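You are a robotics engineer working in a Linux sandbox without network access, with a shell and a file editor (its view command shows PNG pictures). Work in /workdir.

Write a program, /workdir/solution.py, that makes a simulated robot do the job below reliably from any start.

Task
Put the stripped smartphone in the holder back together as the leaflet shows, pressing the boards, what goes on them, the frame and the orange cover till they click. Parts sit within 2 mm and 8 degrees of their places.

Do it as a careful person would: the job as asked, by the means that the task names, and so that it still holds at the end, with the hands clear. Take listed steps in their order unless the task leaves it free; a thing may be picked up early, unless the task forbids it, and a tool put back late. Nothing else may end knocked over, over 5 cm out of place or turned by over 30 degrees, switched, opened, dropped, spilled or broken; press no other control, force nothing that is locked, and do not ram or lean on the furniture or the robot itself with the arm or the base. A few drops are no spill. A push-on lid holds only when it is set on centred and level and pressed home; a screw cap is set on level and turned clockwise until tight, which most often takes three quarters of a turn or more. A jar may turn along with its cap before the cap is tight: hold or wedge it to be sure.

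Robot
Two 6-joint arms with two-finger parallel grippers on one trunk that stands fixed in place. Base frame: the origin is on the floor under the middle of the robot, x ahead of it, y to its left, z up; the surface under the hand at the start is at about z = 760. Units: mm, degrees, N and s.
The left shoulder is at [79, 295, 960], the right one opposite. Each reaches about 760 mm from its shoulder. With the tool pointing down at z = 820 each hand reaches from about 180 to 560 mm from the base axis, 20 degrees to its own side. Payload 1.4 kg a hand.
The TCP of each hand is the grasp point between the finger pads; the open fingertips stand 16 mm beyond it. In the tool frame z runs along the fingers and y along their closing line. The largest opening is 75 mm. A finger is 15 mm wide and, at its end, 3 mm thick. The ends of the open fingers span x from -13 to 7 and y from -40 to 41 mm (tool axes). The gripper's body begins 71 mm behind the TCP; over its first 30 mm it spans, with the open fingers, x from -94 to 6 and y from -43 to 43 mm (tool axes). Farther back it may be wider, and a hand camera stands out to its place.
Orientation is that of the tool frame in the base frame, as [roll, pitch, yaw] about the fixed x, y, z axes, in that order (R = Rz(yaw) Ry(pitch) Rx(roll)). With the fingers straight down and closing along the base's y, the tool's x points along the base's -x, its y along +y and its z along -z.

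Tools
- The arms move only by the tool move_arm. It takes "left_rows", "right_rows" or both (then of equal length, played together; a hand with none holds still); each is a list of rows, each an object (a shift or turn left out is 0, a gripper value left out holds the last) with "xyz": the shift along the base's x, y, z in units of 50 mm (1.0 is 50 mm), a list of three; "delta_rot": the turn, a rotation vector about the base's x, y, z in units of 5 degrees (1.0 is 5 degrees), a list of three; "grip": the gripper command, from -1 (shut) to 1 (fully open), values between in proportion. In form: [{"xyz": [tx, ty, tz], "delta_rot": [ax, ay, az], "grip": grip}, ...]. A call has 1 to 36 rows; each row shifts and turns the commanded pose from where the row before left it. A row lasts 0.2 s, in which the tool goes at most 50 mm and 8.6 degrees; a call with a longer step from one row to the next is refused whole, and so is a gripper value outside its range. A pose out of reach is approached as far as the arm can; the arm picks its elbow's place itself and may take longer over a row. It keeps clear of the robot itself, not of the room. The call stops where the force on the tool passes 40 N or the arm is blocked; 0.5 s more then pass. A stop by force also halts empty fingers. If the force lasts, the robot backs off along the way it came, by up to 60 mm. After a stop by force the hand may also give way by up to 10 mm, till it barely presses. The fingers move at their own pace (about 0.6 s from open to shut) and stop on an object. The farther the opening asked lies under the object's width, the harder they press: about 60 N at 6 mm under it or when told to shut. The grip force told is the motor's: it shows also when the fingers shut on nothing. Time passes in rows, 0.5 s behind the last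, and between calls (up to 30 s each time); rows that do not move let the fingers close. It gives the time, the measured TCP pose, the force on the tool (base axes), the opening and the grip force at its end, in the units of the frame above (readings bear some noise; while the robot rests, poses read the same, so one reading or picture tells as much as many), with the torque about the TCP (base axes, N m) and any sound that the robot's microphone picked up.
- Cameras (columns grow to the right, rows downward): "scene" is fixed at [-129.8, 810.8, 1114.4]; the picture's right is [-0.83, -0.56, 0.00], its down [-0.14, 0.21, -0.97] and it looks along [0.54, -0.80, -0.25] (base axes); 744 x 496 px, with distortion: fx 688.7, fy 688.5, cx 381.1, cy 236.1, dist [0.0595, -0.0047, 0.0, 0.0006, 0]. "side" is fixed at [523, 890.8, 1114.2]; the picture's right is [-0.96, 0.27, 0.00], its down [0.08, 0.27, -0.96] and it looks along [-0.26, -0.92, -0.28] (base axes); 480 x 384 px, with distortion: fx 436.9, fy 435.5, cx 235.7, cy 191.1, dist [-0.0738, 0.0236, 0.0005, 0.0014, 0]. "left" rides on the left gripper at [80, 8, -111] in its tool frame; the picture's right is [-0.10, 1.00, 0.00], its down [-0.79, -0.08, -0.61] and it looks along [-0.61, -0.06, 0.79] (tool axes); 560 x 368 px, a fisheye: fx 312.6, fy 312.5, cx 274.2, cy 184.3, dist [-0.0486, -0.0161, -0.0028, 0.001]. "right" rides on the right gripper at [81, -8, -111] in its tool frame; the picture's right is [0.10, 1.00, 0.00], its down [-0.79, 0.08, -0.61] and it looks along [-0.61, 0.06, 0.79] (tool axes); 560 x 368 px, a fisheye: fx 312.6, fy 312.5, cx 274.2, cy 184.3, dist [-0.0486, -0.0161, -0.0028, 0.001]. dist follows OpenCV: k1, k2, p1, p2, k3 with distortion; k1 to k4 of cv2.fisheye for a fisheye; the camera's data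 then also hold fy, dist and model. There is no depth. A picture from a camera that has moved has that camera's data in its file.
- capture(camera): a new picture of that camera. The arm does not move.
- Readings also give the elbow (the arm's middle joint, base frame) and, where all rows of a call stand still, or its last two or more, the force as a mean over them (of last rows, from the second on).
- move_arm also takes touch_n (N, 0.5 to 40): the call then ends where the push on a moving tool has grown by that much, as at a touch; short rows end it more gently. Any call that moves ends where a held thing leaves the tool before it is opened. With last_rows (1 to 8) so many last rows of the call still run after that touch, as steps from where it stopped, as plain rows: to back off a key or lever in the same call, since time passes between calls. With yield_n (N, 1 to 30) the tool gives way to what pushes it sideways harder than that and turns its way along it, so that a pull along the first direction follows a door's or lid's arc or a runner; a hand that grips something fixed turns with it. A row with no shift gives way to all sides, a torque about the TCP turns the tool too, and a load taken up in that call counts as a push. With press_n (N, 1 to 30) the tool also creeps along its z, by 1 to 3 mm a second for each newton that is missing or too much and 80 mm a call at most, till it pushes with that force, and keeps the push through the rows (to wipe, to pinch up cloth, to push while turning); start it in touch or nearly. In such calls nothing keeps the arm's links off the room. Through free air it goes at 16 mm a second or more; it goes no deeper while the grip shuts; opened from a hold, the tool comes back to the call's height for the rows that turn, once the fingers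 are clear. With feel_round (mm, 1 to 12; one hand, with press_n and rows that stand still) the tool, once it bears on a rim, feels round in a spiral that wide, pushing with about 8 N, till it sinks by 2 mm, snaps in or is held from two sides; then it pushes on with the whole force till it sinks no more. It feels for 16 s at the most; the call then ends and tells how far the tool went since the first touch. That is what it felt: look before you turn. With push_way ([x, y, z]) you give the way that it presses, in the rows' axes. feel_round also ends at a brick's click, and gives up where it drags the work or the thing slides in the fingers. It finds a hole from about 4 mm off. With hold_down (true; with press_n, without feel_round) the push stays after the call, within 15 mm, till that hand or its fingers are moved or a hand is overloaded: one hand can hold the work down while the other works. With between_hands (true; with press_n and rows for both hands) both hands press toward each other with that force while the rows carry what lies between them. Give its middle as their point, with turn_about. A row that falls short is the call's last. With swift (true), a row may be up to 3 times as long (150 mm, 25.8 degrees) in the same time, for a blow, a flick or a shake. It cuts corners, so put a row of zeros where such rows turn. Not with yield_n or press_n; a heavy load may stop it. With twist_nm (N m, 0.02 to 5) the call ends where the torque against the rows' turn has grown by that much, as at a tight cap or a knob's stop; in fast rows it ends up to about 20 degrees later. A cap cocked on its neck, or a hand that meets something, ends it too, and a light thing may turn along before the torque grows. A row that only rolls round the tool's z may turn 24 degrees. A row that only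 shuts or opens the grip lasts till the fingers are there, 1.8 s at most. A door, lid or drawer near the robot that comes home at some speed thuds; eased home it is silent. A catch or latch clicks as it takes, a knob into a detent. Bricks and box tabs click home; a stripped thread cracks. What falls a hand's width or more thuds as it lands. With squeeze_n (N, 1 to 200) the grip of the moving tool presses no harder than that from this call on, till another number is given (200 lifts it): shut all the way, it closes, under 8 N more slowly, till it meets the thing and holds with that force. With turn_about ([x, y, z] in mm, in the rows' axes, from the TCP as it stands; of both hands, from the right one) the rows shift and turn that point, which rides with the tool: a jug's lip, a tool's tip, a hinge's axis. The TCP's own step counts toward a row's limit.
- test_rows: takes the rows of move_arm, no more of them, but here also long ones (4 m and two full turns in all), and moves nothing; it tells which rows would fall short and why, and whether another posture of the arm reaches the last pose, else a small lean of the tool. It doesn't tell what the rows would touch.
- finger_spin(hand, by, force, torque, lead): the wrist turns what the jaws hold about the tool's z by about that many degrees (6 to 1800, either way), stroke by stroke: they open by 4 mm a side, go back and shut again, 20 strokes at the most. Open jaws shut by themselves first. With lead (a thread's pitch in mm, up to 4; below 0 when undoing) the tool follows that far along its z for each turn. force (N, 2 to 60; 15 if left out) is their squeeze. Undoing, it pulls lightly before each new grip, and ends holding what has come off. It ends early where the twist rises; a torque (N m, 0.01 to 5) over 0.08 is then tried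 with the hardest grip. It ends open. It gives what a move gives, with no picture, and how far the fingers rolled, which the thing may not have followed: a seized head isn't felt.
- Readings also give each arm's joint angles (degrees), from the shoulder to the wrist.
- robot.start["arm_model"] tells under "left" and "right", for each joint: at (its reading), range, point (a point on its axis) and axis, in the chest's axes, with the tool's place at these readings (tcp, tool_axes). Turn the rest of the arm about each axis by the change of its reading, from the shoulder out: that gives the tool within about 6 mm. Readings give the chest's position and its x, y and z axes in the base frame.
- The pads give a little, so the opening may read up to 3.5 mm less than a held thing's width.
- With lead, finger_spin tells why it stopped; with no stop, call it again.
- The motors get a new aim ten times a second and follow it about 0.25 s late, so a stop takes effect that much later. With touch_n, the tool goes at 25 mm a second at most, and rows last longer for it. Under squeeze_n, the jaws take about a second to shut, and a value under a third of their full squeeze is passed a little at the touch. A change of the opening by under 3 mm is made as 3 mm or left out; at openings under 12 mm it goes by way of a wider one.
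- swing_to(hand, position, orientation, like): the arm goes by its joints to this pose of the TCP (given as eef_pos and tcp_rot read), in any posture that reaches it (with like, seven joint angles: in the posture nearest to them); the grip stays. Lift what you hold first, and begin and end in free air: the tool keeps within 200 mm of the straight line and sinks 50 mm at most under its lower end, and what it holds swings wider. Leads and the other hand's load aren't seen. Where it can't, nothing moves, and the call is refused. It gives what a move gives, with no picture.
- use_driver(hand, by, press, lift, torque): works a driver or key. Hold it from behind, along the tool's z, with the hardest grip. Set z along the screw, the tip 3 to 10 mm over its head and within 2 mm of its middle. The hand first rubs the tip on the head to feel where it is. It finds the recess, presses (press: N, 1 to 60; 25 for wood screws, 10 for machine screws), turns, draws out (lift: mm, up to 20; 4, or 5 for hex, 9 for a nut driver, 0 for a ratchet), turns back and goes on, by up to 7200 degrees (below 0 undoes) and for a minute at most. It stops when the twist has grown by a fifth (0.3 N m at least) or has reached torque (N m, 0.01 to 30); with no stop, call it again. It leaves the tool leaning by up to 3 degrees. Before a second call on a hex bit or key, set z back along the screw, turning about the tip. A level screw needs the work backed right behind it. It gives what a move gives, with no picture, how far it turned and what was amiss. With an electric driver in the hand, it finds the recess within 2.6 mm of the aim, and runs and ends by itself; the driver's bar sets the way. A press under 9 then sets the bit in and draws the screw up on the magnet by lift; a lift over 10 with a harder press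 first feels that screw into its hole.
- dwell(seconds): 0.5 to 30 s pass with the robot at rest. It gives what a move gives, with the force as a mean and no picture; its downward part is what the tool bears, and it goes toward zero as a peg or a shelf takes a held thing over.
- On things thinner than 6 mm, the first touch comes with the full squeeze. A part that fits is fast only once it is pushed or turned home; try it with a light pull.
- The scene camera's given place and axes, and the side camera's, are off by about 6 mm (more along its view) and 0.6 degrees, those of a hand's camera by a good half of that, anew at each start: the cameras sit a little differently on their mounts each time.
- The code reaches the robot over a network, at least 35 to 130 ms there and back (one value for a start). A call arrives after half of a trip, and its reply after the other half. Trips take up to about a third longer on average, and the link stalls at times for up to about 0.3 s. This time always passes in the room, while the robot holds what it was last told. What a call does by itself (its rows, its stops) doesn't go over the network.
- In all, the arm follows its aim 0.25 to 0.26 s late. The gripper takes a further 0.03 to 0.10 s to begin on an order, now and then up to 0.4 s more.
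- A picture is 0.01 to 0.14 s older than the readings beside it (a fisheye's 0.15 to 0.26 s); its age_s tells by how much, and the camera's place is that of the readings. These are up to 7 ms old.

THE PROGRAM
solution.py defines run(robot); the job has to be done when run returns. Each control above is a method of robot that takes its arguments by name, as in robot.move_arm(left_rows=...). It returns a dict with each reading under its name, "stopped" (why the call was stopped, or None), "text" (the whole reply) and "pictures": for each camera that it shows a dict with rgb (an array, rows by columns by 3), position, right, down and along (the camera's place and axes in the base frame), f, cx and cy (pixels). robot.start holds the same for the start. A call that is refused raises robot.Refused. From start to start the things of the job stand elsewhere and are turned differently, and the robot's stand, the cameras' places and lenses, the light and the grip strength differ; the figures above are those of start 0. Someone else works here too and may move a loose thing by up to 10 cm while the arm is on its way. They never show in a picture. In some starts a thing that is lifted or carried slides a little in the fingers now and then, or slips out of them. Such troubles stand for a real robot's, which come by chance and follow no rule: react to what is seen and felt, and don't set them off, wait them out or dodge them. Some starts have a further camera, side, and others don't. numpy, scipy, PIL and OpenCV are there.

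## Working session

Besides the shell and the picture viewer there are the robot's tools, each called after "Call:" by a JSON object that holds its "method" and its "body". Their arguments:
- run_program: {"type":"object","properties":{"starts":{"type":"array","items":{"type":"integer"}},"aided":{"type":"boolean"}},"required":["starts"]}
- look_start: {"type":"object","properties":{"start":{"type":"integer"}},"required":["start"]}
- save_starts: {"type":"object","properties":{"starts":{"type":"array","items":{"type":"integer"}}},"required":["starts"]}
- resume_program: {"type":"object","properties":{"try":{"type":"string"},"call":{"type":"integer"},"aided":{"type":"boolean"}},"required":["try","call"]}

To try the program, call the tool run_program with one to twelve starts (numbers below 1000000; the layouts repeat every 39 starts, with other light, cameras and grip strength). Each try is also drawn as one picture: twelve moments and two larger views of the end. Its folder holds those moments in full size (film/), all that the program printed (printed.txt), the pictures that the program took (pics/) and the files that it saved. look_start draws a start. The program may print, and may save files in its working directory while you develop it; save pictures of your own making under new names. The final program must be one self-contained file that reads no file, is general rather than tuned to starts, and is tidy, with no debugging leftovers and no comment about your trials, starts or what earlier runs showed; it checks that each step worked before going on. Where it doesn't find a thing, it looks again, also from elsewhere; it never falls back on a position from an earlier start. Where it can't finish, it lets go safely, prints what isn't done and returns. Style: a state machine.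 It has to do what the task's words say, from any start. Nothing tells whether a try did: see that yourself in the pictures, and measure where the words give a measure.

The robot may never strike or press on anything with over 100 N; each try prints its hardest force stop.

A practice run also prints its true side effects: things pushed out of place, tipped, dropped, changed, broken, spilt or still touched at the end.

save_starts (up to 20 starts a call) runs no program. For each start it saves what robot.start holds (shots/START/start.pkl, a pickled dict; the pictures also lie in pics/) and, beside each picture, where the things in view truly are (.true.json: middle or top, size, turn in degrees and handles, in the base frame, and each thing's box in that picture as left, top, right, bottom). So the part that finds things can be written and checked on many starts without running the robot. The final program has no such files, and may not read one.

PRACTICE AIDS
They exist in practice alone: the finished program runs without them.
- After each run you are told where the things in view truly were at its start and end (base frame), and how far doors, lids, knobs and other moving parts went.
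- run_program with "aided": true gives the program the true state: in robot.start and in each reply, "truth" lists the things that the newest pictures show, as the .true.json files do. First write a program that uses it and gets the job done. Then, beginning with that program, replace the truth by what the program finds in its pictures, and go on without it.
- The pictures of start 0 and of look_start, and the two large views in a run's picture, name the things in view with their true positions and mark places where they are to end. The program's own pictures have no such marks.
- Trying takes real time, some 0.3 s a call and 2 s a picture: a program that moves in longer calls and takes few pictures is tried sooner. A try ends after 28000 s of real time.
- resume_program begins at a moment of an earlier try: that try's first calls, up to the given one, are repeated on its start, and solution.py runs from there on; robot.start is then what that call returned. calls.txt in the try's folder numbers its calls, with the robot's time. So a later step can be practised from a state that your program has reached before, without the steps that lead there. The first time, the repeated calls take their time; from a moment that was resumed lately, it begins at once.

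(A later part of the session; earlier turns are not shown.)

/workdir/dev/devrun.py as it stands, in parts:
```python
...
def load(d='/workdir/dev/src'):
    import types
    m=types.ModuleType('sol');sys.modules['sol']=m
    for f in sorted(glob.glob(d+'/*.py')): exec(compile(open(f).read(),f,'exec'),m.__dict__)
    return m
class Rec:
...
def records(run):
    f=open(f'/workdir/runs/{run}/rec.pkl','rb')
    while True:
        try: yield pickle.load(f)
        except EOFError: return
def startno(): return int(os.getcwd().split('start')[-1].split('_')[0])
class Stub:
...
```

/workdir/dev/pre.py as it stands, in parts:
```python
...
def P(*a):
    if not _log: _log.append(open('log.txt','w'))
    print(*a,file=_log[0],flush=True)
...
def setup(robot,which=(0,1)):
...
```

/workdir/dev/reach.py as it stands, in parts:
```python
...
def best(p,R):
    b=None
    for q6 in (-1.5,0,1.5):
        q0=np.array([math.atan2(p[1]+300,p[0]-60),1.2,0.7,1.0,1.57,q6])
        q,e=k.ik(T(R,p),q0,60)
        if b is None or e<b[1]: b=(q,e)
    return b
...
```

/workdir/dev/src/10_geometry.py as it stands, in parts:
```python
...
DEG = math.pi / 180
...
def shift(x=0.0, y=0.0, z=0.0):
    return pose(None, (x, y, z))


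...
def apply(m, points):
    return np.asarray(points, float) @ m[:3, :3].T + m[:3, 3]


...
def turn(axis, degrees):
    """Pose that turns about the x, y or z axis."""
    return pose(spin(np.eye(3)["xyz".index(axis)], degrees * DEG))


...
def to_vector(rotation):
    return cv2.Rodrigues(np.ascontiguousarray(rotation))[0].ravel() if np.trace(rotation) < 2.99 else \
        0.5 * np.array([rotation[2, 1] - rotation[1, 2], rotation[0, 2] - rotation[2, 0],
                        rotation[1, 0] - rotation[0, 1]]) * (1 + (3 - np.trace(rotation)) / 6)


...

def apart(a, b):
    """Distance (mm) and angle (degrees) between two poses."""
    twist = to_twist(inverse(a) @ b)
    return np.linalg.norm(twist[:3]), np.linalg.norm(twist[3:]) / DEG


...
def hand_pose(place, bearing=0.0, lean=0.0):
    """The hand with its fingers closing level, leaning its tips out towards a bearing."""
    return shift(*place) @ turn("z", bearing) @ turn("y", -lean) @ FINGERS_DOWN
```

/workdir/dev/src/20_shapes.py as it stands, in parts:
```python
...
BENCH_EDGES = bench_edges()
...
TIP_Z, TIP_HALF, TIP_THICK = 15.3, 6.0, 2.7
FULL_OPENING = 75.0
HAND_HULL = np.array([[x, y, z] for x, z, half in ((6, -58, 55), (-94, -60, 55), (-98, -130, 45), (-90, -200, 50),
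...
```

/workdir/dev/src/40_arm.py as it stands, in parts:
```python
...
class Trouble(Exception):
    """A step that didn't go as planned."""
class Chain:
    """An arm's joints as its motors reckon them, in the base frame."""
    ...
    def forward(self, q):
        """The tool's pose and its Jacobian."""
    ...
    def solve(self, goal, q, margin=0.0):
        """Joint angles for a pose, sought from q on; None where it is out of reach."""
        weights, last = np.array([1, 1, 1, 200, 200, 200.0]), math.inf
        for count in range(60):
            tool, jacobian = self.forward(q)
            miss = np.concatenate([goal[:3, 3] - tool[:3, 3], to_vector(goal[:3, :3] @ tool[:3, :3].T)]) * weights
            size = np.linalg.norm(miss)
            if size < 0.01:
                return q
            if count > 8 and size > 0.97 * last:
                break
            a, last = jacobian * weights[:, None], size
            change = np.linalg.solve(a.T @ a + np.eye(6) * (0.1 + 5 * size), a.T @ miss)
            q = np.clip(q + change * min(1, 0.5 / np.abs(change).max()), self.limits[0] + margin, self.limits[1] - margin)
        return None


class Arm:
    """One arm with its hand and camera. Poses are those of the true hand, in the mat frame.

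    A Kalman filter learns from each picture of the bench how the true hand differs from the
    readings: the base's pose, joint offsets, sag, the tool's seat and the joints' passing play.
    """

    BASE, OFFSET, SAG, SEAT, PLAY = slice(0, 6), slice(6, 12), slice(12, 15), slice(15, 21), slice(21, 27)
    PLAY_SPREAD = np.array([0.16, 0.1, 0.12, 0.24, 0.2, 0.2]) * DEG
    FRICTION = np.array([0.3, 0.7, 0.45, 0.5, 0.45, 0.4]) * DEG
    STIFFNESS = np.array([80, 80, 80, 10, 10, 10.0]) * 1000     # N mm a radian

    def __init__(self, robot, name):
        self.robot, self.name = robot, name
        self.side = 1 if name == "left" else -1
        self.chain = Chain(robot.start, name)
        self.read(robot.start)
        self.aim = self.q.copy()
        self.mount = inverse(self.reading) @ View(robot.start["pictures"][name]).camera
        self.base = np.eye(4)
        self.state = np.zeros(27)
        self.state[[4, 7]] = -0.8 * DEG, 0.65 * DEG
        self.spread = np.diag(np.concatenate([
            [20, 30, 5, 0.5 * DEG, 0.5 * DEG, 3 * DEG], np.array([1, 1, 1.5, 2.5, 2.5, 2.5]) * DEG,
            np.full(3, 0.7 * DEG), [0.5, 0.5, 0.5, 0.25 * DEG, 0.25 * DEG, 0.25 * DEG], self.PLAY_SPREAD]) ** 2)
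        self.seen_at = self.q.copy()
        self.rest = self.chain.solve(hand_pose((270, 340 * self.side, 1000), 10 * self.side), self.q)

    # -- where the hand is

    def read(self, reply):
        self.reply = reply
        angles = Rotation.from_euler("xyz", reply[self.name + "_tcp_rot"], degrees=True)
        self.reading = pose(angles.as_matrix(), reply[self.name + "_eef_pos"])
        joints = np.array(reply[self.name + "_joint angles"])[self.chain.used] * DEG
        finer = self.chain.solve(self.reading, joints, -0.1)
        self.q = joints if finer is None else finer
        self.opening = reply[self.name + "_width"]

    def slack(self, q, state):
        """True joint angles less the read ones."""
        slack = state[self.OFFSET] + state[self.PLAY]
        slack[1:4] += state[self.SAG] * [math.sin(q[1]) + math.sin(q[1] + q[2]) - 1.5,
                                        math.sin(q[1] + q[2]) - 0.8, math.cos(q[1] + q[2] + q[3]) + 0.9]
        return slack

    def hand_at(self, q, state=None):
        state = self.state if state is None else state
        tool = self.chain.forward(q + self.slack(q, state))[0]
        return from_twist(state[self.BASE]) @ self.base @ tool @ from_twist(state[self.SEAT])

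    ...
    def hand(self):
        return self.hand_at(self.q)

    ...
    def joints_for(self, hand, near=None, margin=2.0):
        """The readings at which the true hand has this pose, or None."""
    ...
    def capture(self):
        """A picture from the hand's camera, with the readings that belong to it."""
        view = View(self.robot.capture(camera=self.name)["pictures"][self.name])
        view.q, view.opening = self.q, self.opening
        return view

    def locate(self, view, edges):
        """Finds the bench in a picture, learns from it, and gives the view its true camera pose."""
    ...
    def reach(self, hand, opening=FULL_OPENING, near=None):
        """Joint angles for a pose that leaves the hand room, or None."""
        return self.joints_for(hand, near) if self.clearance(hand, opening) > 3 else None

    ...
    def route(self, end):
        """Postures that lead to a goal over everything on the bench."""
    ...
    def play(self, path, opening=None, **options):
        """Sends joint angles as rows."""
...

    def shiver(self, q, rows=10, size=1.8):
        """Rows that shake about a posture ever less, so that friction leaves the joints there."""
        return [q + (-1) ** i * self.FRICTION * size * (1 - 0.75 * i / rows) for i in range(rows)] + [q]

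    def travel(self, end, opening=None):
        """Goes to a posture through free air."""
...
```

```bash
cd /workdir/dev; cat > an14b.py <<'E'
from pre import *
for s,nm in ((4,'left'),(32,'right')):
    R=list(devrun.records(f'014_start{s}'));ch=Chain(R[0][2],nm)
    D,q0,J,base,h0,H,sg=pickle.load(open(f'/workdir/runs/014_start{s}/x.pkl','rb'))
    M=[r for n,kw,r in R if n=='move_arm'][-74:]
    for i,(x,r) in enumerate(zip(D[-74:],M)):
        tau=J[:3].T@r[nm+'_force']/1000+J[3:].T@r[nm+'_ft_torque']
        c=ch.forward(x[1])[0];m=ch.forward(x[2])[0]
        if s==32 and i<52: print(((x[1]-q0)/DEG*sg)[0].round(2),(x[2]-q0)/DEG*sg,(x[2]-q0-tau/[80,80,80,10,10,10])/DEG*sg,m[:3,3]-c[:3,3],to_vector(m[:3,:3]@c[:3,:3].T)/DEG)
print(M[-1]['text'])
E
python an14b.py
```

```text
0.08 [-0.38  0.82  1.2   0.19 -0.02 -0.61] [-0.19  0.83  1.5  -2.4  -0.94 -0.42] [-1.38 -5.08  1.31] [-0.05  0.31  0.22]
0.16 [-0.36  0.85  1.27  0.23 -0.02 -0.59] [-0.21  1.01  0.8   3.42 -0.62  0.09] [-1.45 -5.39  1.01] [-0.03  0.43  0.22]
0.24 [-0.26  0.98  1.43  0.66  0.09 -0.58] [-0.05  0.81  1.77 -1.34 -0.47 -0.52] [-0.53 -4.8   0.8 ] [0.11 0.14 0.32]
0.32 [-0.25  0.99  1.48  0.69  0.09 -0.57] [ 0.06  0.87  1.77 -1.09 -1.15 -0.11] [-0.5  -5.21  0.5 ] [0.13 0.26 0.32]
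0.4 [-0.25  0.99  1.48  0.69  0.09 -0.57] [-0.19  0.84  1.63  0.26 -0.1  -0.39] [-0.38 -5.62  0.3 ] [0.16 0.37 0.32]
0.48 [-0.25  0.99  1.48  0.69  0.09 -0.57] [-0.11  0.72  1.8  -0.6  -0.43 -0.24] [-0.25 -6.03  0.1 ] [0.18 0.48 0.32]
0.56 [-0.22  1.02  1.53  0.72  0.09 -0.64] [-0.09  1.31  1.51 -0.53 -0.6  -0.55] [-0.32 -6.34 -0.11] [0.2  0.6  0.41]
0.64 [-0.21  1.05  1.99  1.13  0.08 -0.24] [-0.12  1.04  2.44 -2.57 -0.25 -0.22] [-0.79 -6.75 -2.01] [0.23 0.71 0.01]
0.72 [-0.07  0.98  1.91  1.12  0.08 -0.2 ] [ 0.02  0.88  2.43 -2.86 -0.09 -0.26] [-1.06 -6.17 -2.41] [0.25 0.83 0.11]
0.8 [ 0.13  1.02  2.17  1.5   0.41 -0.19] [ 0.18  0.27  3.87 -9.2   0.68 -1.1 ] [-1.03 -5.98 -3.62] [0.08 0.63 0.31]
0.88 [ 0.11  1.    2.21  1.48  0.36 -0.21] [ 0.11  0.53  3.1  -3.76  0.73 -0.67] [-1.2  -6.59 -4.12] [0.1  0.85 0.31]
0.96 [ 0.19  0.99  2.14  1.42  0.35 -0.02] [ 0.43  0.8   2.59 -1.55 -0.23 -0.02] [-1.37 -6.3  -4.13] [0.12 0.96 0.21]
1.04 [ 0.24  1.    2.15  1.41  0.35 -0.08] [ 0.18  0.79  3.12 -5.68  0.61 -0.71] [-1.44 -6.51 -4.23] [0.14 1.08 0.31]
1.12 [ 0.27  1.01  2.19  1.44  0.35 -0.05] [ 0.35  0.94  2.52 -0.95  0.07  0.08] [-1.51 -6.72 -4.54] [0.17 1.19 0.31]
1.2 [0.38 0.98 2.09 1.4  0.49 0.07] [0.59 1.06 2.09 1.07 0.13 0.12] [-1.37 -6.53 -4.65] [0.09 1.2  0.3 ]
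1.28 [0.49 1.02 2.17 1.43 0.71 0.08] [ 0.63  0.82  2.57 -0.95  0.52  0.12] [-1.54 -6.94 -4.95] [-0.09  1.21  0.4 ]
1.36 [0.54 0.98 2.14 1.35 0.66 0.13] [ 0.8   1.12  2.23 -0.14 -0.05  0.3 ] [-1.91 -7.05 -5.26] [-0.07  1.43  0.4 ]
1.44 [0.62 1.15 2.32 1.68 0.86 0.41] [ 0.71  0.44  4.08 -9.72  0.94 -0.86] [-1.07 -6.76 -5.17] [-0.04  1.14  0.2 ]
1.52 [0.7  1.1  2.28 1.64 0.94 0.5 ] [ 0.89  1.07  2.74 -2.21  0.56  0.4 ] [-1.24 -6.88 -5.58] [-0.12  1.25  0.2 ]
1.6 [0.79 1.04 2.19 1.61 0.94 0.58] [0.72 1.31 2.14 0.65 1.18 0.59] [-1.3  -6.59 -5.88] [-0.1   1.37  0.2 ]
1.68 [0.79 1.03 2.12 1.55 0.94 0.48] [ 0.82  1.    2.46 -1.31  1.09  0.18] [-1.06 -7.   -5.89] [-0.08  1.48  0.3 ]
1.76 [0.99 1.34 2.45 1.84 1.45 0.69] [0.81 1.51 2.08 4.19 1.79 1.24] [-0.83 -7.21 -5.4 ] [-0.34  1.09  0.29]
1.68 [1.02 1.33 2.4  1.78 1.45 0.73] [ 0.98  1.19  2.9  -1.91  1.54  0.59] [-1.06 -6.5  -4.99] [-0.36  0.97  0.29]
1.6 [1.03 1.31 2.38 1.79 1.45 0.74] [ 1.01  1.28  2.96 -3.    1.42  0.45] [-1.2  -5.99 -4.88] [-0.38  0.86  0.29]
1.52 [1.03 1.43 2.52 1.87 1.37 0.63] [ 1.08  1.14  3.58 -5.72  1.41  0.3 ] [-1.54 -5.57 -4.37] [-0.3   0.75  0.39]
1.44 [0.96 1.43 2.57 1.92 1.37 0.67] [ 0.97  1.26  3.39 -4.13  1.58  0.26] [-1.47 -5.56 -4.37] [-0.32  0.63  0.29]
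1.36 [0.98 1.43 2.89 2.1  1.4  0.68] [ 0.95  0.8   4.06 -4.7   1.51  0.4 ] [-2.41 -5.65 -5.46] [-0.45  0.62  0.29]
1.28 [0.86 1.33 2.72 1.63 1.28 0.67] [0.89 1.68 2.37 2.93 1.02 1.07] [-3.34 -6.34 -4.95] [-0.58  0.9   0.19]
1.2 [0.82 1.3  2.55 1.49 1.28 0.72] [0.65 1.86 1.87 4.49 1.24 1.03] [-3.07 -6.03 -4.25] [-0.6   0.78  0.09]
1.12 [0.73 1.34 2.61 1.57 1.2  0.64] [0.92 1.83 1.96 4.58 0.48 0.9 ] [-2.91 -5.92 -4.04] [-0.52  0.67  0.1 ]
1.04 [0.73 1.42 2.69 1.66 1.25 0.64] [ 0.81  1.38  3.05 -1.36  1.    0.29] [-2.84 -5.61 -3.63] [-0.54  0.46  0.1 ]
0.96 [0.65 1.37 2.64 1.49 1.15 0.55] [0.58 1.56 2.45 2.1  1.08 0.33] [-3.27 -5.8  -3.43] [-0.56  0.54  0.1 ]
0.88 [0.64 1.36 2.59 1.45 1.15 0.55] [0.42 1.82 2.09 3.31 1.79 0.48] [-3.3  -5.39 -3.12] [-0.59  0.43  0.1 ]
0.8 [0.64 1.34 2.55 1.44 1.15 0.54] [0.54 1.52 2.19 3.6  1.13 0.69] [-3.33 -4.98 -2.92] [-0.61  0.32  0.1 ]
0.72 [0.54 1.34 2.56 1.44 1.15 0.54] [0.56 2.02 1.88 3.71 0.88 0.38] [-3.06 -5.17 -2.71] [-0.63  0.2   0.  ]
0.64 [0.39 1.25 2.02 1.01 0.93 0.49] [-0.11  2.08  0.3  11.52  2.22  0.75] [-2.19 -4.65 -0.91] [-0.46  0.19 -0.09]
0.56 [0.3  1.38 2.02 1.07 0.81 0.49] [0.41 1.63 1.59 3.4  0.05 0.62] [-1.62 -4.24  0.19] [-0.28 -0.02 -0.19]
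0.48 [0.28 1.41 2.06 1.08 0.81 0.47] [-0.09  1.4   1.86  2.75  1.89  0.12] [-1.75 -4.03  0.5 ] [-0.3  -0.13 -0.19]
0.4 [0.28 1.41 2.06 1.08 0.81 0.47] [0.41 1.43 2.07 0.91 0.39 0.29] [-1.88 -3.62  0.7 ] [-0.33 -0.24 -0.19]
0.32 [0.19 1.36 1.97 1.03 0.81 0.49] [ 0.1   0.92  2.48 -1.19  1.08 -0.06] [-1.5  -3.61  0.9 ] [-0.35 -0.36 -0.28]
0.24 [0.09 1.31 1.89 0.96 0.54 0.08] [ 0.2   1.27  2.1  -0.74 -0.04 -0.32] [-1.63 -3.5   1.11] [-0.18 -0.27  0.02]
0.16 [-0.    1.35  1.98  0.77  0.52  0.09] [-0.02  1.66  1.53  3.01  0.59  0.06] [-2.35 -4.19  1.51] [-0.31 -0.18 -0.08]
0.08 [-0.    1.35  1.98  0.77  0.52  0.09] [0.12 1.47 1.78 1.75 0.14 0.1 ] [-2.48 -3.78  1.71] [-0.34 -0.3  -0.08]
0.0 [-0.19  1.32  1.92  0.77  0.3   0.09] [-0.5   1.22  1.95  1.08  1.06 -0.23] [-2.   -3.86  1.91] [-0.17 -0.3  -0.27]
-0.08 [-0.28  1.22  1.77  0.63  0.25 -0.  ] [-0.36  1.22  1.58  2.28  0.64 -0.21] [-1.83 -3.95  2.11] [-0.2  -0.32 -0.27]
-0.16 [-0.36  1.27  1.91  0.81  0.3  -0.08] [-0.61  1.46  1.63  2.42  0.99 -0.42] [-1.45 -4.14  2.01] [-0.22 -0.53 -0.27]
-0.24 [-0.5   0.77  0.82 -0.28  0.01 -0.53] [-0.59  1.61 -0.49  6.72 -0.2  -0.07] [-1.38 -4.23  3.41] [-0.26 -0.04  0.03]
-0.32 [-0.5   0.79  0.85 -0.19  0.06 -0.43] [-0.57  1.6  -0.39  6.37 -0.1   0.07] [-1.2  -3.72  3.61] [-0.29 -0.26 -0.06]
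-0.4 [-0.55  0.79  0.84 -0.2   0.06 -0.47] [-0.71  1.16  0.08  4.48  0.3  -0.44] [-1.12 -3.61  3.81] [-0.31 -0.37 -0.06]
-0.48 [-0.54  0.76  0.84 -0.17  0.06 -0.46] [-0.6   0.83  0.36  3.7   0.12 -0.58] [-1.24 -3.09  3.8 ] [-0.34 -0.48 -0.06]
-0.56 [-0.96  0.84  1.02 -0.02 -0.6  -0.7 ] [-0.95  0.76  0.85  2.06 -0.73 -0.77] [-0.76 -3.88  4.  ] [ 0.22 -0.28 -0.26]
-0.64 [-0.97  0.82  0.98 -0.04 -0.6  -0.7 ] [-1.07  0.65  0.76  2.71 -0.36 -0.84] [-0.78 -3.47  4.2 ] [ 0.19 -0.39 -0.26]
t: 375.6
left_eef_pos: [271.8, 338.6, 998.2]
left_tcp_rot: [179.9, -0.1, -170.1]
left_force: [-0.4, -1.2, -0.3]
left_ft_torque: [0.02, 0.02, 0.04]
left_width: 74.9
left_grasp_force: 0.0
left_joint angles: [-10.1, -2.6, 0.0, 103.0, 79.7, 90.1, -0.3]
left_elbow: [68.0, 300.8, 1224.1]
right_eef_pos: [409.5, -61.5, 819.9]
right_tcp_rot: [-177.4, 0.1, -178.2]
right_force: [4.7, 2.6, -1.6]
right_ft_torque: [0.0, 0.05, 0.06]
right_width: 19.5
right_grasp_force: 0.0
right_joint angles: [32.2, 50.3, 0.0, 69.3, 61.7, 92.3, 30.4]
right_elbow: [249.0, -181.1, 1129.0]
right joints allow a turn about the tool's z of: [80.0, -150.0]
chest position: [0.1, 0.2, 960.1]
chest axes: [[1.0, 0.0, 0.0], [0.0, 1.0, 0.0], [0.0, 0.0, 1.0]]
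```

```bash
cd /workdir; cat > solution.py <<'E'
import sys; sys.path.insert(0,'/workdir/dev')
from pre import *
def run(robot):
    robot=devrun.Rec(robot); s=devrun.startno()
    k={4:0,32:1,27:0,9:0}[s]
    a=setup(robot,(k,))[k];rng=np.random.default_rng(s);D=[]
    for place in ((0,0,55),(-100,0,55)):
      for l in (0,10,20,30):
        q0=a.reach(hand_pose(place,0,l))
        if q0 is not None and q0[2]>30*DEG: break
      a.travel(q0,20);a.locate(a.capture(),BENCH_EDGES)
      up=a.joints_for(shift(z=15)@a.hand_at(q0),q0)-q0;P(up/DEG);sg=np.array([1,-1,1,-1,1,1.])
      lat=np.array([1,0,0,0,1,1])*DEG;pl=np.array([0,1,1,1,0,0])
      def ramp(d,n): return [q0+d*(1-i/n) for i in range(n+1)]
      M=[[q0+2*sg*DEG]+ramp(2*sg*DEG,n) for n in (1,3,8,16)]
      M+=[[q0+1.5*up*pl+1.5*lat]*2+[q0+1.5*up*pl+x*lat for x in (1,.5,0,0)]+ramp(1.5*up*pl,n)[1:] for n in (3,8)]
      for t in range(8):
        for m,path in enumerate(M):
          try:
            off=a.joints_for(shift(*rng.uniform(-8,8,3))@a.hand_at(q0)@turn('z',rng.uniform(-3,3)),q0)
            a.play([off,off]);ok=a.play(path);q=a.q.copy()
            v=a.locate(a.capture(),BENCH_EDGES);a.play([q0]*3)
            D.append((place,m,q-q0,a.q-q0,a.chain.forward(q)[0][:3,3]-a.chain.forward(q0)[0][:3,3],a.chain.forward(a.q)[0][:3,3]-a.chain.forward(q0)[0][:3,3],v.hand[:3,3]))
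          except Exception as e: P(m,e)
      for m in range(len(M)):
        d=[x for x in D if x[:2]==(place,m)];c=[np.array([x[i] for x in d]) for i in range(2,7)]
        P(m,'mean',c[0].mean(0)/DEG,'sd',c[0].std(0)/DEG,'mm',c[2].std(0),'later',(c[3]-c[2]).mean(0),(c[3]-c[2]).std(0),'true',c[4].std(0))
    pickle.dump(D,open('x.pkl','wb'))
E
```

```text
(no output)
```

Call:
{"method": "run_program", "body": {"starts": [32]}}

```text
start 32: the program ran to its end; ended at 514 s after 403 calls; force stops 0; side effects: none; picture: runs/015_start32/film.png
truly, at the start (base frame, mm): earpiece middle [338.0, -252.0, 769.0], turned -101.0 degrees; selfie camera middle [452.0, -255.0, 769.0], turned 55.0 degrees; headphone module middle [205.0, -109.0, 763.0], turned -156.0 degrees; vibration motor middle [356.0, -220.0, 769.0], turned 75.0 degrees; slim battery middle [291.0, -315.0, 769.0], turned 171.0 degrees; logic board middle [425.0, 75.0, 776.0], turned -90.0 degrees; charging board middle [440.0, -195.0, 776.0], turned -90.0 degrees; main camera middle [350.0, 208.0, 769.0], turned -33.0 degrees; wide camera middle [486.0, 210.0, 769.0], turned 26.0 degrees; shield can middle [260.0, 75.0, 775.0], turned -90.0 degrees; sim reader middle [260.0, -45.0, 775.0], turned -90.0 degrees; loudspeaker middle [322.0, 19.0, 769.0], turned 98.0 degrees; link strip middle [218.0, -163.0, 766.0], turned -126.0 degrees; connector clip middle [313.0, -135.0, 775.0], turned -90.0 degrees; mid frame middle [261.0, 214.0, 771.0], turned 59.0 degrees; rear cover middle [410.0, -363.0, 771.0], turned 34.0 degrees
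truly, at the end (base frame, mm): earpiece middle [338.0, -252.0, 769.0], turned -101.0 degrees; selfie camera middle [452.0, -255.0, 769.0], turned 55.0 degrees; headphone module middle [205.0, -109.0, 763.0], turned -156.0 degrees; vibration motor middle [356.0, -220.0, 769.0], turned 75.0 degrees; slim battery middle [291.0, -315.0, 769.0], turned 171.0 degrees; logic board middle [425.0, 75.0, 776.0], turned -90.0 degrees; charging board middle [440.0, -195.0, 776.0], turned -90.0 degrees; main camera middle [350.0, 208.0, 769.0], turned -33.0 degrees; wide camera middle [486.0, 210.0, 769.0], turned 26.0 degrees; shield can middle [260.0, 75.0, 775.0], turned -90.0 degrees; sim reader middle [260.0, -45.0, 775.0], turned -90.0 degrees; loudspeaker middle [322.0, 19.0, 769.0], turned 98.0 degrees; link strip middle [218.0, -163.0, 766.0], turned -126.0 degrees; connector clip middle [313.0, -135.0, 775.0], turned -90.0 degrees; mid frame middle [261.0, 214.0, 771.0], turned 59.0 degrees; rear cover middle [410.0, -363.0, 771.0], turned 34.0 degrees
```

```bash
cd /workdir; cat runs/015_start32/log.txt
```

```text
mount 644.5951298062264 0.8371365322158785 [ 2.18  0.91 -0.05  0.01  0.   -0.01]
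[-0.02 -0.92 -1.83  2.74  0.   -0.02]
0 mean [ 0.62 -0.53  0.08  0.23  0.09  0.88] sd [0.18 0.2  0.84 0.74 0.19 0.21] mm [1.42 1.89 3.6 ] later [ 0.28 -0.09 -0.05] [0.19 0.09 0.3 ] true [1.23 1.82 3.24]
1 mean [ 0.52 -0.63 -0.05  0.29  0.24  0.97] sd [0.23 0.21 0.62 0.5  0.07 0.32] mm [1.1  2.2  2.98] later [ 0.12 -0.08 -0.02] [0.17 0.13 0.12] true [1.03 2.44 2.99]
2 mean [ 0.64 -0.64  0.08  0.23  0.28  1.02] sd [0.21 0.12 0.6  0.48 0.14 0.2 ] mm [0.62 2.24 2.74] later [ 0.18 -0.    0.11] [0.18 0.23 0.2 ] true [0.57 2.11 2.86]
3 mean [ 0.65 -0.66 -0.15  0.53  0.33  0.95] sd [0.25 0.22 0.61 0.51 0.15 0.28] mm [0.67 2.05 1.96] later [ 0.12 -0.04  0.  ] [0.16 0.11 0.05] true [0.74 2.05 1.98]
4 mean [ 0.6  -0.61 -1.18  1.1   0.29  1.01] sd [0.19 0.19 0.59 0.47 0.15 0.18] mm [0.79 1.97 3.18] later [-0.16 -0.2  -0.2 ] [0.19 0.25 0.27] true [0.75 2.09 3.2 ]
5 mean [ 0.61 -0.53 -1.25  1.25  0.27  0.98] sd [0.18 0.28 0.65 0.56 0.16 0.21] mm [0.81 2.02 3.17] later [-0.01 -0.11 -0.01] [0.06 0.09 0.09] true [0.75 2.13 3.15]
[-0.03 -1.46 -1.44  2.89  0.   -0.03]
0 mean [ 0.68 -0.98 -0.38  0.59  0.08  0.83] sd [0.3  0.25 0.27 0.26 0.16 0.33] mm [2.17 1.31 1.25] later [ 0.49 -0.11 -0.09] [0.31 0.21 0.23] true [2.1  1.22 1.26]
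1 mean [ 0.61 -0.82 -0.57  0.63  0.22  0.98] sd [0.35 0.22 0.34 0.28 0.1  0.42] mm [2.45 1.3  1.  ] later [0.11 0.01 0.01] [0.11 0.08 0.06] true [2.47 1.25 0.99]
2 mean [ 0.72 -0.78 -0.79  0.8   0.42  1.01] sd [0.3  0.23 0.32 0.26 0.13 0.35] mm [2.43 0.89 0.93] later [0.14 0.01 0.15] [0.23 0.08 0.36] true [2.43 0.91 1.01]
3 mean [ 0.48 -0.8  -0.54  0.53  0.21  0.8 ] sd [0.33 0.18 0.2  0.24 0.12 0.46] mm [2.45 0.87 0.56] later [0.11 0.02 0.04] [0.06 0.08 0.07] true [2.43 0.87 0.39]
4 mean [ 0.41 -0.78 -1.66  1.18  0.13  0.66] sd [0.29 0.11 0.24 0.51 0.07 0.38] mm [1.98 1.18 1.17] later [-0.11 -0.16 -0.21] [0.12 0.09 0.14] true [2.16 1.1  1.16]
5 mean [ 0.44 -0.78 -1.79  1.38  0.24  0.67] sd [0.24 0.14 0.14 0.22 0.17 0.31] mm [2.2  0.89 0.7 ] later [ 0.01 -0.05 -0.2 ] [0.15 0.18 0.19] true [2.28 0.88 0.64]
```

```bash
cd /workdir/dev; head -c 700 ../runs/015_start32/calls.txt; python - <<'E'
from pre import *
R=list(devrun.records('015_start32'))
st=R[0][2]
for dec in (9,3,2):
    c=np.array(st['right_eef_pos'],float);E=[]
    for n,kw,r in R[1:]:
        if n=='move_arm' and 'right_rows' in kw:
            for row in kw['right_rows']: c+=50*np.round(row['xyz'],dec)
            if len(kw['right_rows'])==3 and not np.any([x['xyz'] for x in kw['right_rows']]): E.append(r['right_eef_pos']-c)
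    E=np.array(E);print(dec,E[2::6].T.round(1))
E
```

```text
1 1.4 s move_arm
2 2.6 s move_arm
3 5.8 s move_arm
4 6.0 s capture
5 7.6 s move_arm
6 7.8 s capture
7 9.6 s move_arm
8 9.8 s capture
9 11.2 s move_arm
10 11.3 s capture
11 13.4 s move_arm
12 13.5 s capture
13 15.6 s move_arm
14 15.7 s capture
15 20.4 s move_arm
16 24.1 s move_arm
17 24.2 s capture
18 25.3 s move_arm
19 26.6 s move_arm
20 26.7 s capture
21 28.0 s move_arm
22 29.0 s move_arm
23 30.6 s move_arm
24 30.8 s capture
25 32.1 s move_arm
26 33.1 s move_arm
27 35.8 s move_arm
28 35.9 s capture
29 37.2 s move_arm
30 38.2 s move_arm
31 42.5 s move_arm
32 42.6 s capture
33 43.9 s move_arm
34 45.0 s move_arm
35 47.4 s move_arm
36 47.5 s capture
37 48.8 s move_arm
38 49.9 s move_arm
39 53.39 [[-2.2 -1.4 -1.4 -2.6 -1.8 -3.3 -1.3 -2.  -2.3 -3.6 -1.1  1.2  0.9  2.4  2.3  4.3]
 [ 1.5  2.3  1.7  3.4  5.4  5.4  5.2  7.9  6.2  5.9  6.5  5.4  4.2  5.   4.3  4.2]
 [ 1.2  2.7  2.3  1.9  4.8  5.7  7.9  9.   8.3  7.5  8.6  7.1  7.6  8.1  6.9  6.3]]
3 [[-2.3 -1.4 -1.5 -2.6 -1.7 -3.3 -1.3 -2.1 -2.4 -3.4 -0.6  1.9  1.9  3.7  3.8  6.1]
 [ 1.7  2.7  2.3  4.3  6.4  6.6  6.7  9.6  8.1  8.   9.   8.1  7.2  8.4  7.9  8.2]
 [ 1.5  2.8  2.2  1.7  4.5  5.3  7.4  8.3  7.4  6.7  7.9  6.4  6.9  7.4  6.2  5.6]]
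2 [[-0.5  1.8  3.8  4.6  6.9  7.4 10.4 11.2 13.6  9.8  8.8  8.1  4.8  3.8  0.7 -0.8]
 [ 3.6  3.9  2.3  2.   2.5  1.5  0.3  1.5 -2.3  0.9  4.   6.4  9.7 13.5 15.8 20.2]
 [-0.8  4.2  7.3 10.4 16.8 20.7 26.4 30.5 36.1 36.3 38.4 38.4 40.9 42.4 42.7 43.1]]
```

```bash
cd /workdir/dev; python - <<'E'
from pre import *
for s in (4,32):
    D,q0,J,base,h0,H,sg=pickle.load(open(f'/workdir/runs/014_start{s}/x.pkl','rb'))
    d=[x for x in D if x[0][0]=='m'];e=np.array([x[2]-x[1] for x in d]);mm=e@J[:3].T;m=np.array([x[0][1] for x in d])
    for k in range(3): print(' '.join('%4.1f'%v for v in mm[m<6,k][:36]))
    for k in range(1,7): print(k,np.diff(mm,axis=0)[m[1:]==k].mean(0),np.diff(mm,axis=0)[m[1:]==k].std(0),np.diff(e,axis=0)[m[1:]==k].std(0)/DEG)
E
```

```text
-1.8 -1.4 -1.5 -1.3 -2.0 -1.2 -1.5 -1.9 -1.2 -0.9 -3.5 -1.1 -0.8 -1.2 -1.6 -0.8 -1.1 -1.6 -1.1 -1.6 -1.7 -1.7 -0.6 -1.4 -1.8 -2.1 -0.7 -1.7 -2.7 -1.7 -2.0 -0.0 -0.5 -1.8 -2.5 -1.8
-0.4  0.2  0.3  0.1  0.3 -0.5 -0.1 -0.5 -0.6 -0.2  0.1 -0.3 -0.9 -0.8 -1.2 -0.5  0.2 -1.0 -1.0  0.5 -0.2 -1.3 -1.3 -0.7 -0.6 -0.3  0.2 -0.8 -0.7  0.5 -0.5 -2.1 -1.0 -1.0 -1.1 -1.4
-0.1 -0.3 -0.8 -1.2 -0.9 -0.1 -0.7 -2.7 -1.2 -0.9 -2.4  0.2  0.3 -0.5  0.2 -0.8 -2.5 -1.4 -0.3 -0.3 -1.0 -1.4 -1.4 -2.4 -2.6 -1.7 -0.9 -1.3 -0.9 -3.3 -0.5 -1.4 -2.0 -3.0 -3.7 -2.3
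1 [ 0.08 -0.19 -0.49] [0.78 0.97 0.79] [0.1  0.12 0.1  0.24 0.08 0.12]
2 [0.27 0.11 0.29] [0.65 0.6  1.01] [0.08 0.14 0.16 0.31 0.09 0.13]
3 [-0.32  0.05 -0.54] [0.71 0.76 0.57] [0.12 0.11 0.21 0.28 0.1  0.11]
4 [-0.31  0.03 -0.26] [1.23 0.37 1.13] [0.07 0.11 0.27 0.18 0.09 0.15]
5 [ 0.32 -0.18  0.23] [1.06 0.71 1.62] [0.12 0.15 0.34 0.29 0.12 0.16]
6 [ 0.28 -0.39  0.45] [1.71 0.36 1.87] [0.1  0.05 0.53 0.37 0.04 0.3 ]
-1.6 -0.4 -1.1 -0.2 -2.0 -2.2 -0.0 -2.3 -0.1 -1.8 -1.8  0.5 -0.7 -1.2 -2.0 -0.2  1.1 -1.6 -2.4 -1.3 -1.6 -0.2 -0.4 -2.1 -0.7  0.5 -0.6 -0.7 -1.1 -0.8 -1.3 -1.4 -1.2 -1.3 -1.7 -2.0
-0.7 -1.1 -0.7 -1.0 -1.1 -0.9 -0.6 -1.2 -0.1 -2.1 -2.0 -0.2 -1.3 -2.8 -0.8 -1.4 -2.5 -1.1 -2.7 -2.1 -2.7 -2.6 -2.7 -2.2 -2.3 -0.9 -2.0 -3.6 -2.0 -2.3 -3.3 -4.4 -3.4 -3.4 -3.8 -4.1
-1.6  0.1 -0.6  0.8 -1.8 -0.9  0.3 -1.8  0.4 -0.7 -0.9  0.5 -0.1 -0.1 -1.3  0.5  0.9 -0.6 -2.5 -1.2 -1.8  1.4 -2.1 -1.3  1.8  2.1  1.5 -0.4  2.1 -0.5  1.7  0.7 -1.0  0.5 -0.3 -0.5
1 [ 0.16 -0.04 -0.56] [1.31 0.97 1.6 ] [0.12 0.32 0.44 0.22 0.1  0.19]
2 [-0.04  0.51  0.28] [0.95 1.01 2.19] [0.12 0.29 0.32 0.2  0.08 0.19]
3 [-0.23 -0.79  0.1 ] [1.59 0.94 2.33] [0.09 0.18 0.52 0.35 0.09 0.09]
4 [ 0.09 -0.15 -0.31] [1.04 0.76 1.86] [0.12 0.2  0.47 0.42 0.17 0.22]
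5 [-0.14  0.55 -0.15] [1.43 0.73 1.36] [0.16 0.19 0.26 0.31 0.17 0.18]
6 [ 0.44 -0.16  0.58] [1.01 1.16 3.07] [0.19 0.44 0.25 0.2  0.07 0.28]
```

```bash
cd /workdir/dev; python - <<'E'
from pre import *
for run,nm in (('012_start32','right'),('012_start4','left'),('014_start32','right')):
    R=list(devrun.records(run));a=Arm(devrun.Stub(R[0][2]),nm);E=[];Z=[]
    for n,kw,r in R[1:]:
        if n=='move_arm' and nm+'_rows' in kw: a.read(r);E.append(a.q/DEG-np.array(r[nm+'_joint angles'])[a.chain.used])
        if n=='move_arm' and nm+'_rows' not in kw: Z.append(r[nm+'_eef_pos']+r[nm+'_tcp_rot'])
    E=np.array(E);print(E.mean(0),E.std(0),np.diff(E,axis=0).std(0)/1.41)
    if len(Z)>30: print(np.array(Z)[20:26])
print(a.chain.limits/DEG)
E
```

```text
[-0.05 -0.06  0.11 -0.06  0.   -0.02] [0.04 0.06 0.09 0.07 0.04 0.05] [0.03 0.06 0.08 0.07 0.04 0.04]
[[ 266.9 -340.7  997.1  179.8   -0.6  169.8]
 [ 267.  -340.7  997.2  179.8   -0.6  169.8]
 [ 267.  -340.7  997.2  179.8   -0.6  169.8]
 [ 267.  -340.7  997.3  179.8   -0.6  169.8]
 [ 267.1 -340.7  997.4  179.8   -0.6  169.8]
 [ 267.1 -340.8  997.4  179.8   -0.6  169.8]]
[ 0.    0.   -0.02  0.02  0.    0.  ] [0.05 0.05 0.07 0.06 0.04 0.04] [0.04 0.04 0.07 0.06 0.04 0.04]
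[-0.03 -0.07  0.15 -0.08  0.   -0.01] [0.03 0.05 0.08 0.06 0.04 0.05] [0.03 0.04 0.07 0.06 0.03 0.04]
[[-148.  -88.    2.  -88.    2. -118.]
 [ 173.  118.  175.   88.  178.  118.]]
```

```bash
cd /workdir; python - <<'E'
import re
p='dev/src/40_arm.py';s=open(p).read()
s=s.replace('''        joints = np.array(reply[self.name + "_joint angles"])[self.chain.used] * DEG
        finer = self.chain.solve(self.reading, joints, -0.1)
        self.q = joints if finer is None else finer
''','''        joints = np.array(reply[self.name + "_joint angles"])[self.chain.used] * DEG
        tool, jacobian = self.chain.forward(joints)
        weights = np.repeat([1 / 0.04, 1 / (0.035 * DEG)], 3)
        slopes = jacobian * weights[:, None]
        self.q = joints + np.linalg.solve(slopes.T @ slopes + np.eye(6) / (0.05 * DEG) ** 2,
                                          slopes.T @ (weights * miss_between(tool, self.reading)))
        self.force = np.array(reply.get(self.name + "_mean force", reply[self.name + "_force"]))
''')
s=s.replace('''            miss = np.concatenate([goal[:3, 3] - tool[:3, 3], to_vector(goal[:3, :3] @ tool[:3, :3].T)]) * weights
''','''            miss = miss_between(tool, goal) * weights
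''')
s=s.replace('''    FRICTION = np.array([0.3, 0.7, 0.45, 0.5, 0.45, 0.4]) * DEG
''','''    FRICTION = np.array([0.25, 0.7, 0.45, 0.25, 0.28, 0.28]) * DEG      # a joint comes to rest this far behind its aim
    SLIP = np.array([0.13, 0.13, 0.3, 0.33, 0.33, 0.42]) * DEG          # and jumps this far when it breaks away
''')
s=s.replace('''        self.seen_at = self.q.copy()
        self.rest =''','''        self.seen_at = self.q.copy()
        self.friction = self.FRICTION.copy()
        self.doubt = np.array([np.diag([0.5 * DEG, 0.35 * f]) ** 2 for f in self.FRICTION])
        self.rest =''')
i=s.index('    def shiver');
s=s[:i]+'''    def glide(self, path, opening=None, kick=0.0):
        """Leads the joints along postures through free air, and learns how far they lag."""
        before, steps = self.q, np.diff([self.q, *path], axis=0)
        ways = np.sign(steps[-1]) * (np.abs(path[-1] - before) > 1e-6)
        aims = [q + np.sign(step) * self.friction * (np.abs(step) > 1e-6) for q, step in zip(path, steps)]
        aims = [aims[0] + kick] * bool(np.any(kick)) + aims
        if not self.play(self.ramp(aims[:1]) + aims[1:] + aims[-1:], opening):
            return False
        moved = ways * (self.q - before)
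        for j in np.flatnonzero(ways):
            lag = ways[j] * (self.aim[j] - self.q[j])
            self.doubt[j] += np.diag([0.03 * DEG + 0.02 * np.abs(path[-1] - before).max(), 0.01 * DEG]) ** 2
            if moved[j] < 0.05 * DEG:
                lag = max(lag - 0.6 * self.SLIP[j], self.friction[j] + 0.2 * self.SLIP[j])
            slope = np.array([ways[j], 1])
            gain = self.doubt[j] @ slope / (slope @ self.doubt[j] @ slope + (0.3 * self.SLIP[j]) ** 2)
            self.doubt[j] -= np.outer(gain, slope @ self.doubt[j])
            offset, more = gain * (lag - self.friction[j])
            self.aim[j] -= offset
            self.friction[j] = np.clip(self.friction[j] + more, 0.3 * self.FRICTION[j], 2 * self.FRICTION[j])
        return True

    def travel(self, end, opening=None):
        """Goes to a posture through free air."""
        for _ in range(3):
            arrived = self.play(self.ramp(self.route(end)) + [end], opening)
            if arrived and np.abs(self.q - end).max() < 3 * DEG:
                return
            self.aim = self.q.copy()
        raise Trouble(f"the {self.name} arm can't get to its goal")

    def slopes(self, point):
        """How a point of the hand moves, and the hand turns, with each joint."""
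        jacobian = np.kron(np.eye(2), self.base[:3, :3]) @ self.chain.forward(self.q + self.slack(self.q, self.state))[1]
        jacobian[:3] += np.cross(jacobian[3:].T, self.hand[:3, :3] @ point).T
        return jacobian

    def servo(self, goal, mm, degrees=1.0, point=TIP, tries=14, mode=0):
        """Brings a point of the hand to where it is in a pose near by, in jumps of the joints that suit best."""
        tolerance = np.concatenate([np.broadcast_to(mm, 3), np.broadcast_to(degrees, 3) * DEG])
        for n in range(tries):
            miss = miss_between(self.hand @ shift(*point), goal @ shift(*point)) / tolerance
            if np.abs(miss).max() < 1:
                return n
            slopes, choices = self.slopes(point) / tolerance[:, None], []
            least = self.SLIP * (1.1, 0.5, 0.5)[mode]
            for used in list(itertools.product((0, 1), repeat=6))[1:]:
                a = slopes * used
                step = np.linalg.solve(a.T @ a + np.eye(6) / (5 * DEG) ** 2, a.T @ miss)
                step = np.sign(step) * np.maximum(np.abs(step), least) * used
                choices.append((((miss - a @ step) ** 2).sum() + ((0.35 * a * self.SLIP) ** 2).sum(), step))
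            step = min(choices, key=lambda choice: choice[0])[1]
            kick = np.sign(step) * np.maximum((0, 1.5, 2.2)[mode] * self.SLIP - np.abs(step), 0)
            if not self.glide([self.q + step], kick=kick):
                raise Trouble(f"the {self.name} hand met something")
        return tries

    def park(self):
        if np.abs(self.q - self.rest).max() > 3 * DEG:
            self.travel(self.rest)
'''
open(p,'w').write(s)
p='dev/src/10_geometry.py';s=open(p).read()
s=s.replace('''def apart(''','''def miss_between(a, b):
    """The shift and turn that lead from one pose to another, in the outer frame's axes."""
    return np.concatenate([b[:3, 3] - a[:3, 3], to_vector(b[:3, :3] @ a[:3, :3].T)])


def apart(''')
open(p,'w').write(s)
p='dev/src/20_shapes.py';s=open(p).read()
s=s.replace('FULL_OPENING = 75.0','TIP = np.array([0, 0, TIP_Z])\nFULL_OPENING = 75.0')
open(p,'w').write(s)
E
cat > solution.py <<'E'
import sys; sys.path.insert(0,'/workdir/dev')
from pre import *
def run(robot):
    robot=devrun.Rec(robot); s=devrun.startno()
    k={4:0,32:1,27:0,9:0}[s]
    a=setup(robot,(k,))[k];rng=np.random.default_rng(s);D=[]
    for place,b in (((0,0,50),0),((-100,0,50),0),((-20,30,50),-70)):
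      for l in (0,10,20,30,40):
        q0=a.reach(hand_pose(place,b,l))
        if q0 is not None and q0[2]>30*DEG: break
      if q0 is None: continue
      a.travel(q0,20);a.locate(a.capture(),BENCH_EDGES);h0=a.hand_at(q0);N=[[],[],[]];E=[]
      for t in range(24):
          try:
            g=shift(*rng.uniform(-5,5,3))@h0@turn('z',rng.uniform(-3,3))
            n=a.servo(g,(.3,.3,.5),1,mode=t%3,tries=20);N[t%3].append(n)
            v=a.locate(a.capture(),BENCH_EDGES);e=apply(v.hand,TIP)-apply(g,TIP)
            n=a.servo(g,(.3,.3,.5),1,mode=t%3,tries=20)
            v=a.locate(a.capture(),BENCH_EDGES);E.append(np.r_[e,apply(v.hand,TIP)-apply(g,TIP),n])
          except Exception as e: P(t,repr(e))
      P(place,l,N,np.mean(N,axis=1),'friction',a.friction/DEG);P(np.sqrt((np.array(E)**2).mean(0)))
E
```

```text
(no output)
```

Call:
{"method": "run_program", "body": {"starts": [32,9]}}

```text
start 32: the program ran to its end; ended at 2179 s after 1982 calls; force stops 0; side effects: none; picture: runs/016_start32/film.png
truly, at the start (base frame, mm): earpiece middle [338.0, -252.0, 769.0], turned -101.0 degrees; selfie camera middle [452.0, -255.0, 769.0], turned 55.0 degrees; headphone module middle [205.0, -109.0, 763.0], turned -156.0 degrees; vibration motor middle [356.0, -220.0, 769.0], turned 75.0 degrees; slim battery middle [291.0, -315.0, 769.0], turned 171.0 degrees; logic board middle [425.0, 75.0, 776.0], turned -90.0 degrees; charging board middle [440.0, -195.0, 776.0], turned -90.0 degrees; main camera middle [350.0, 208.0, 769.0], turned -33.0 degrees; wide camera middle [486.0, 210.0, 769.0], turned 26.0 degrees; shield can middle [260.0, 75.0, 775.0], turned -90.0 degrees; sim reader middle [260.0, -45.0, 775.0], turned -90.0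 degrees; loudspeaker middle [322.0, 19.0, 769.0], turned 98.0 degrees; link strip middle [218.0, -163.0, 766.0], turned -126.0 degrees; connector clip middle [313.0, -135.0, 775.0], turned -90.0 degrees; mid frame middle [261.0, 214.0, 771.0], turned 59.0 degrees; rear cover middle [410.0, -363.0, 771.0], turned 34.0 degrees
truly, at the end (base frame, mm): earpiece middle [338.0, -252.0, 769.0], turned -101.0 degrees; selfie camera middle [452.0, -255.0, 769.0], turned 55.0 degrees; headphone module middle [205.0, -109.0, 763.0], turned -156.0 degrees; vibration motor middle [356.0, -220.0, 769.0], turned 75.0 degrees; slim battery middle [291.0, -315.0, 769.0], turned 171.0 degrees; logic board middle [425.0, 75.0, 776.0], turned -90.0 degrees; charging board middle [440.0, -195.0, 776.0], turned -90.0 degrees; main camera middle [350.0, 208.0, 769.0], turned -33.0 degrees; wide camera middle [486.0, 210.0, 769.0], turned 26.0 degrees; shield can middle [260.0, 75.0, 775.0], turned -90.0 degrees; sim reader middle [260.0, -45.0, 775.0], turned -90.0 degrees; loudspeaker middle [322.0, 19.0, 769.0], turned 98.0 degrees; link strip middle [218.0, -163.0, 766.0], turned -126.0 degrees; connector clip middle [313.0, -135.0, 775.0], turned -90.0 degrees; mid frame middle [261.0, 214.0, 771.0], turned 59.0 degrees; rear cover middle [410.0, -363.0, 771.0], turned 34.0 degrees

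start 9: the program ran to its end; ended at 2925 s after 2670 calls; force stops 0; side effects: none; picture: runs/016_start9/film.png
truly, at the start (base frame, mm): earpiece middle [576.0, 38.0, 769.0], turned -174.0 degrees; selfie camera middle [518.0, -50.0, 769.0], turned 86.0 degrees; headphone module middle [565.0, 368.0, 769.0], turned 43.0 degrees; vibration motor middle [310.0, 284.0, 763.0], turned -26.0 degrees; slim battery middle [355.0, -10.0, 769.0], turned 29.0 degrees; logic board middle [525.0, 275.0, 776.0], turned -90.0 degrees; charging board middle [540.0, 5.0, 776.0], turned -90.0 degrees; main camera middle [443.0, 441.0, 769.0], turned 71.0 degrees; wide camera middle [324.0, 246.0, 769.0], turned 101.0 degrees; shield can middle [360.0, 275.0, 775.0], turned -90.0 degrees; sim reader middle [360.0, 155.0, 775.0], turned -90.0 degrees; loudspeaker middle [427.0, 29.0, 769.0], turned 16.0 degrees; link strip middle [393.0, 154.0, 769.0], turned 134.0 degrees; connector clip middle [413.0, 65.0, 775.0], turned -90.0 degrees; mid frame middle [570.0, 458.0, 769.0], turned -25.0 degrees; rear cover middle [480.0, -165.0, 771.0], turned 106.0 degrees
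truly, at the end (base frame, mm): earpiece middle [576.0, 38.0, 769.0], turned -174.0 degrees; selfie camera middle [518.0, -50.0, 769.0], turned 86.0 degrees; headphone module middle [565.0, 368.0, 769.0], turned 43.0 degrees; vibration motor middle [310.0, 284.0, 763.0], turned -26.0 degrees; slim battery middle [355.0, -10.0, 769.0], turned 29.0 degrees; logic board middle [525.0, 275.0, 776.0], turned -90.0 degrees; charging board middle [540.0, 5.0, 776.0], turned -90.0 degrees; main camera middle [443.0, 441.0, 769.0], turned 71.0 degrees; wide camera middle [324.0, 246.0, 769.0], turned 101.0 degrees; shield can middle [360.0, 275.0, 775.0], turned -90.0 degrees; sim reader middle [360.0, 155.0, 775.0], turned -90.0 degrees; loudspeaker middle [427.0, 29.0, 769.0], turned 16.0 degrees; link strip middle [393.0, 154.0, 769.0], turned 134.0 degrees; connector clip middle [413.0, 65.0, 775.0], turned -90.0 degrees; mid frame middle [570.0, 458.0, 769.0], turned -25.0 degrees; rear cover middle [480.0, -165.0, 771.0], turned 106.0 degrees
```

```bash
cd /workdir; cat runs/016_start*/log.txt
```

```text
mount 643.8051660707271 0.8361106052866585 [ 2.16  0.9  -0.07  0.01  0.   -0.01]
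(0, 0, 50) 0 [[20, 17, 20, 15, 20, 20, 20, 8], [20, 20, 20, 3, 16, 10, 20, 14], [19, 20, 20, 20, 10, 20, 9, 10]] [17.5  15.38 16.  ] friction [0.09 0.78 0.6  0.09 0.25 0.25]
[ 0.85  0.78  0.95  1.28  0.87  1.14 15.56]
(-100, 0, 50) 0 [[11, 20, 15, 19, 20, 3, 8, 14], [4, 3, 5, 20, 14, 20, 5, 13], [16, 6, 3, 3, 20, 20, 9, 18]] [13.75 10.5  11.88] friction [0.08 0.63 0.54 0.11 0.28 0.21]
[ 0.71  0.55  0.53  0.48  0.59  0.47 11.41]
(-20, 30, 50) 0 [[20, 7, 20, 20, 14, 20, 20, 19], [20, 17, 20, 7, 20, 3, 4, 20], [9, 16, 12, 20, 13, 9, 7, 8]] [17.5  13.88 11.75] friction [0.08 0.84 0.52 0.26 0.26 0.31]
[ 0.65  0.67  0.43  0.6   0.94  0.59 13.81]
mount 710.5797477880599 0.9228308412831946 [ 1.28  0.53  7.04  0.   -0.    0.  ]
(0, 0, 50) 0 [[20, 20, 20, 20, 20, 20, 20, 20], [20, 20, 20, 20, 20, 20, 20, 20], [20, 15, 20, 20, 19, 20, 20, 20]] [20.   20.   19.25] friction [0.25 1.04 0.9  0.12 0.33 0.29]
[ 1.96  1.16  2.75  2.05  0.99  3.51 20.  ]
(-100, 0, 50) 0 [[14, 20, 20, 20, 20, 20, 20, 20], [20, 20, 20, 20, 20, 4, 1, 20], [20, 5, 8, 20, 20, 4, 20, 20]] [19.25 15.62 14.62] friction [0.08 0.84 0.9  0.2  0.37 0.14]
[ 1.2   0.81  0.75  1.01  0.72  0.83 17.48]
(-20, 30, 50) 0 [[20, 9, 20, 20, 10, 20, 20, 20], [20, 20, 20, 7, 1, 20, 20, 20], [20, 20, 2, 20, 5, 20, 15, 20]] [17.38 16.   15.25] friction [0.09 0.89 0.89 0.07 0.29 0.23]
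[ 1.55  1.27  1.49  1.6   0.82  1.41 17.38]
```

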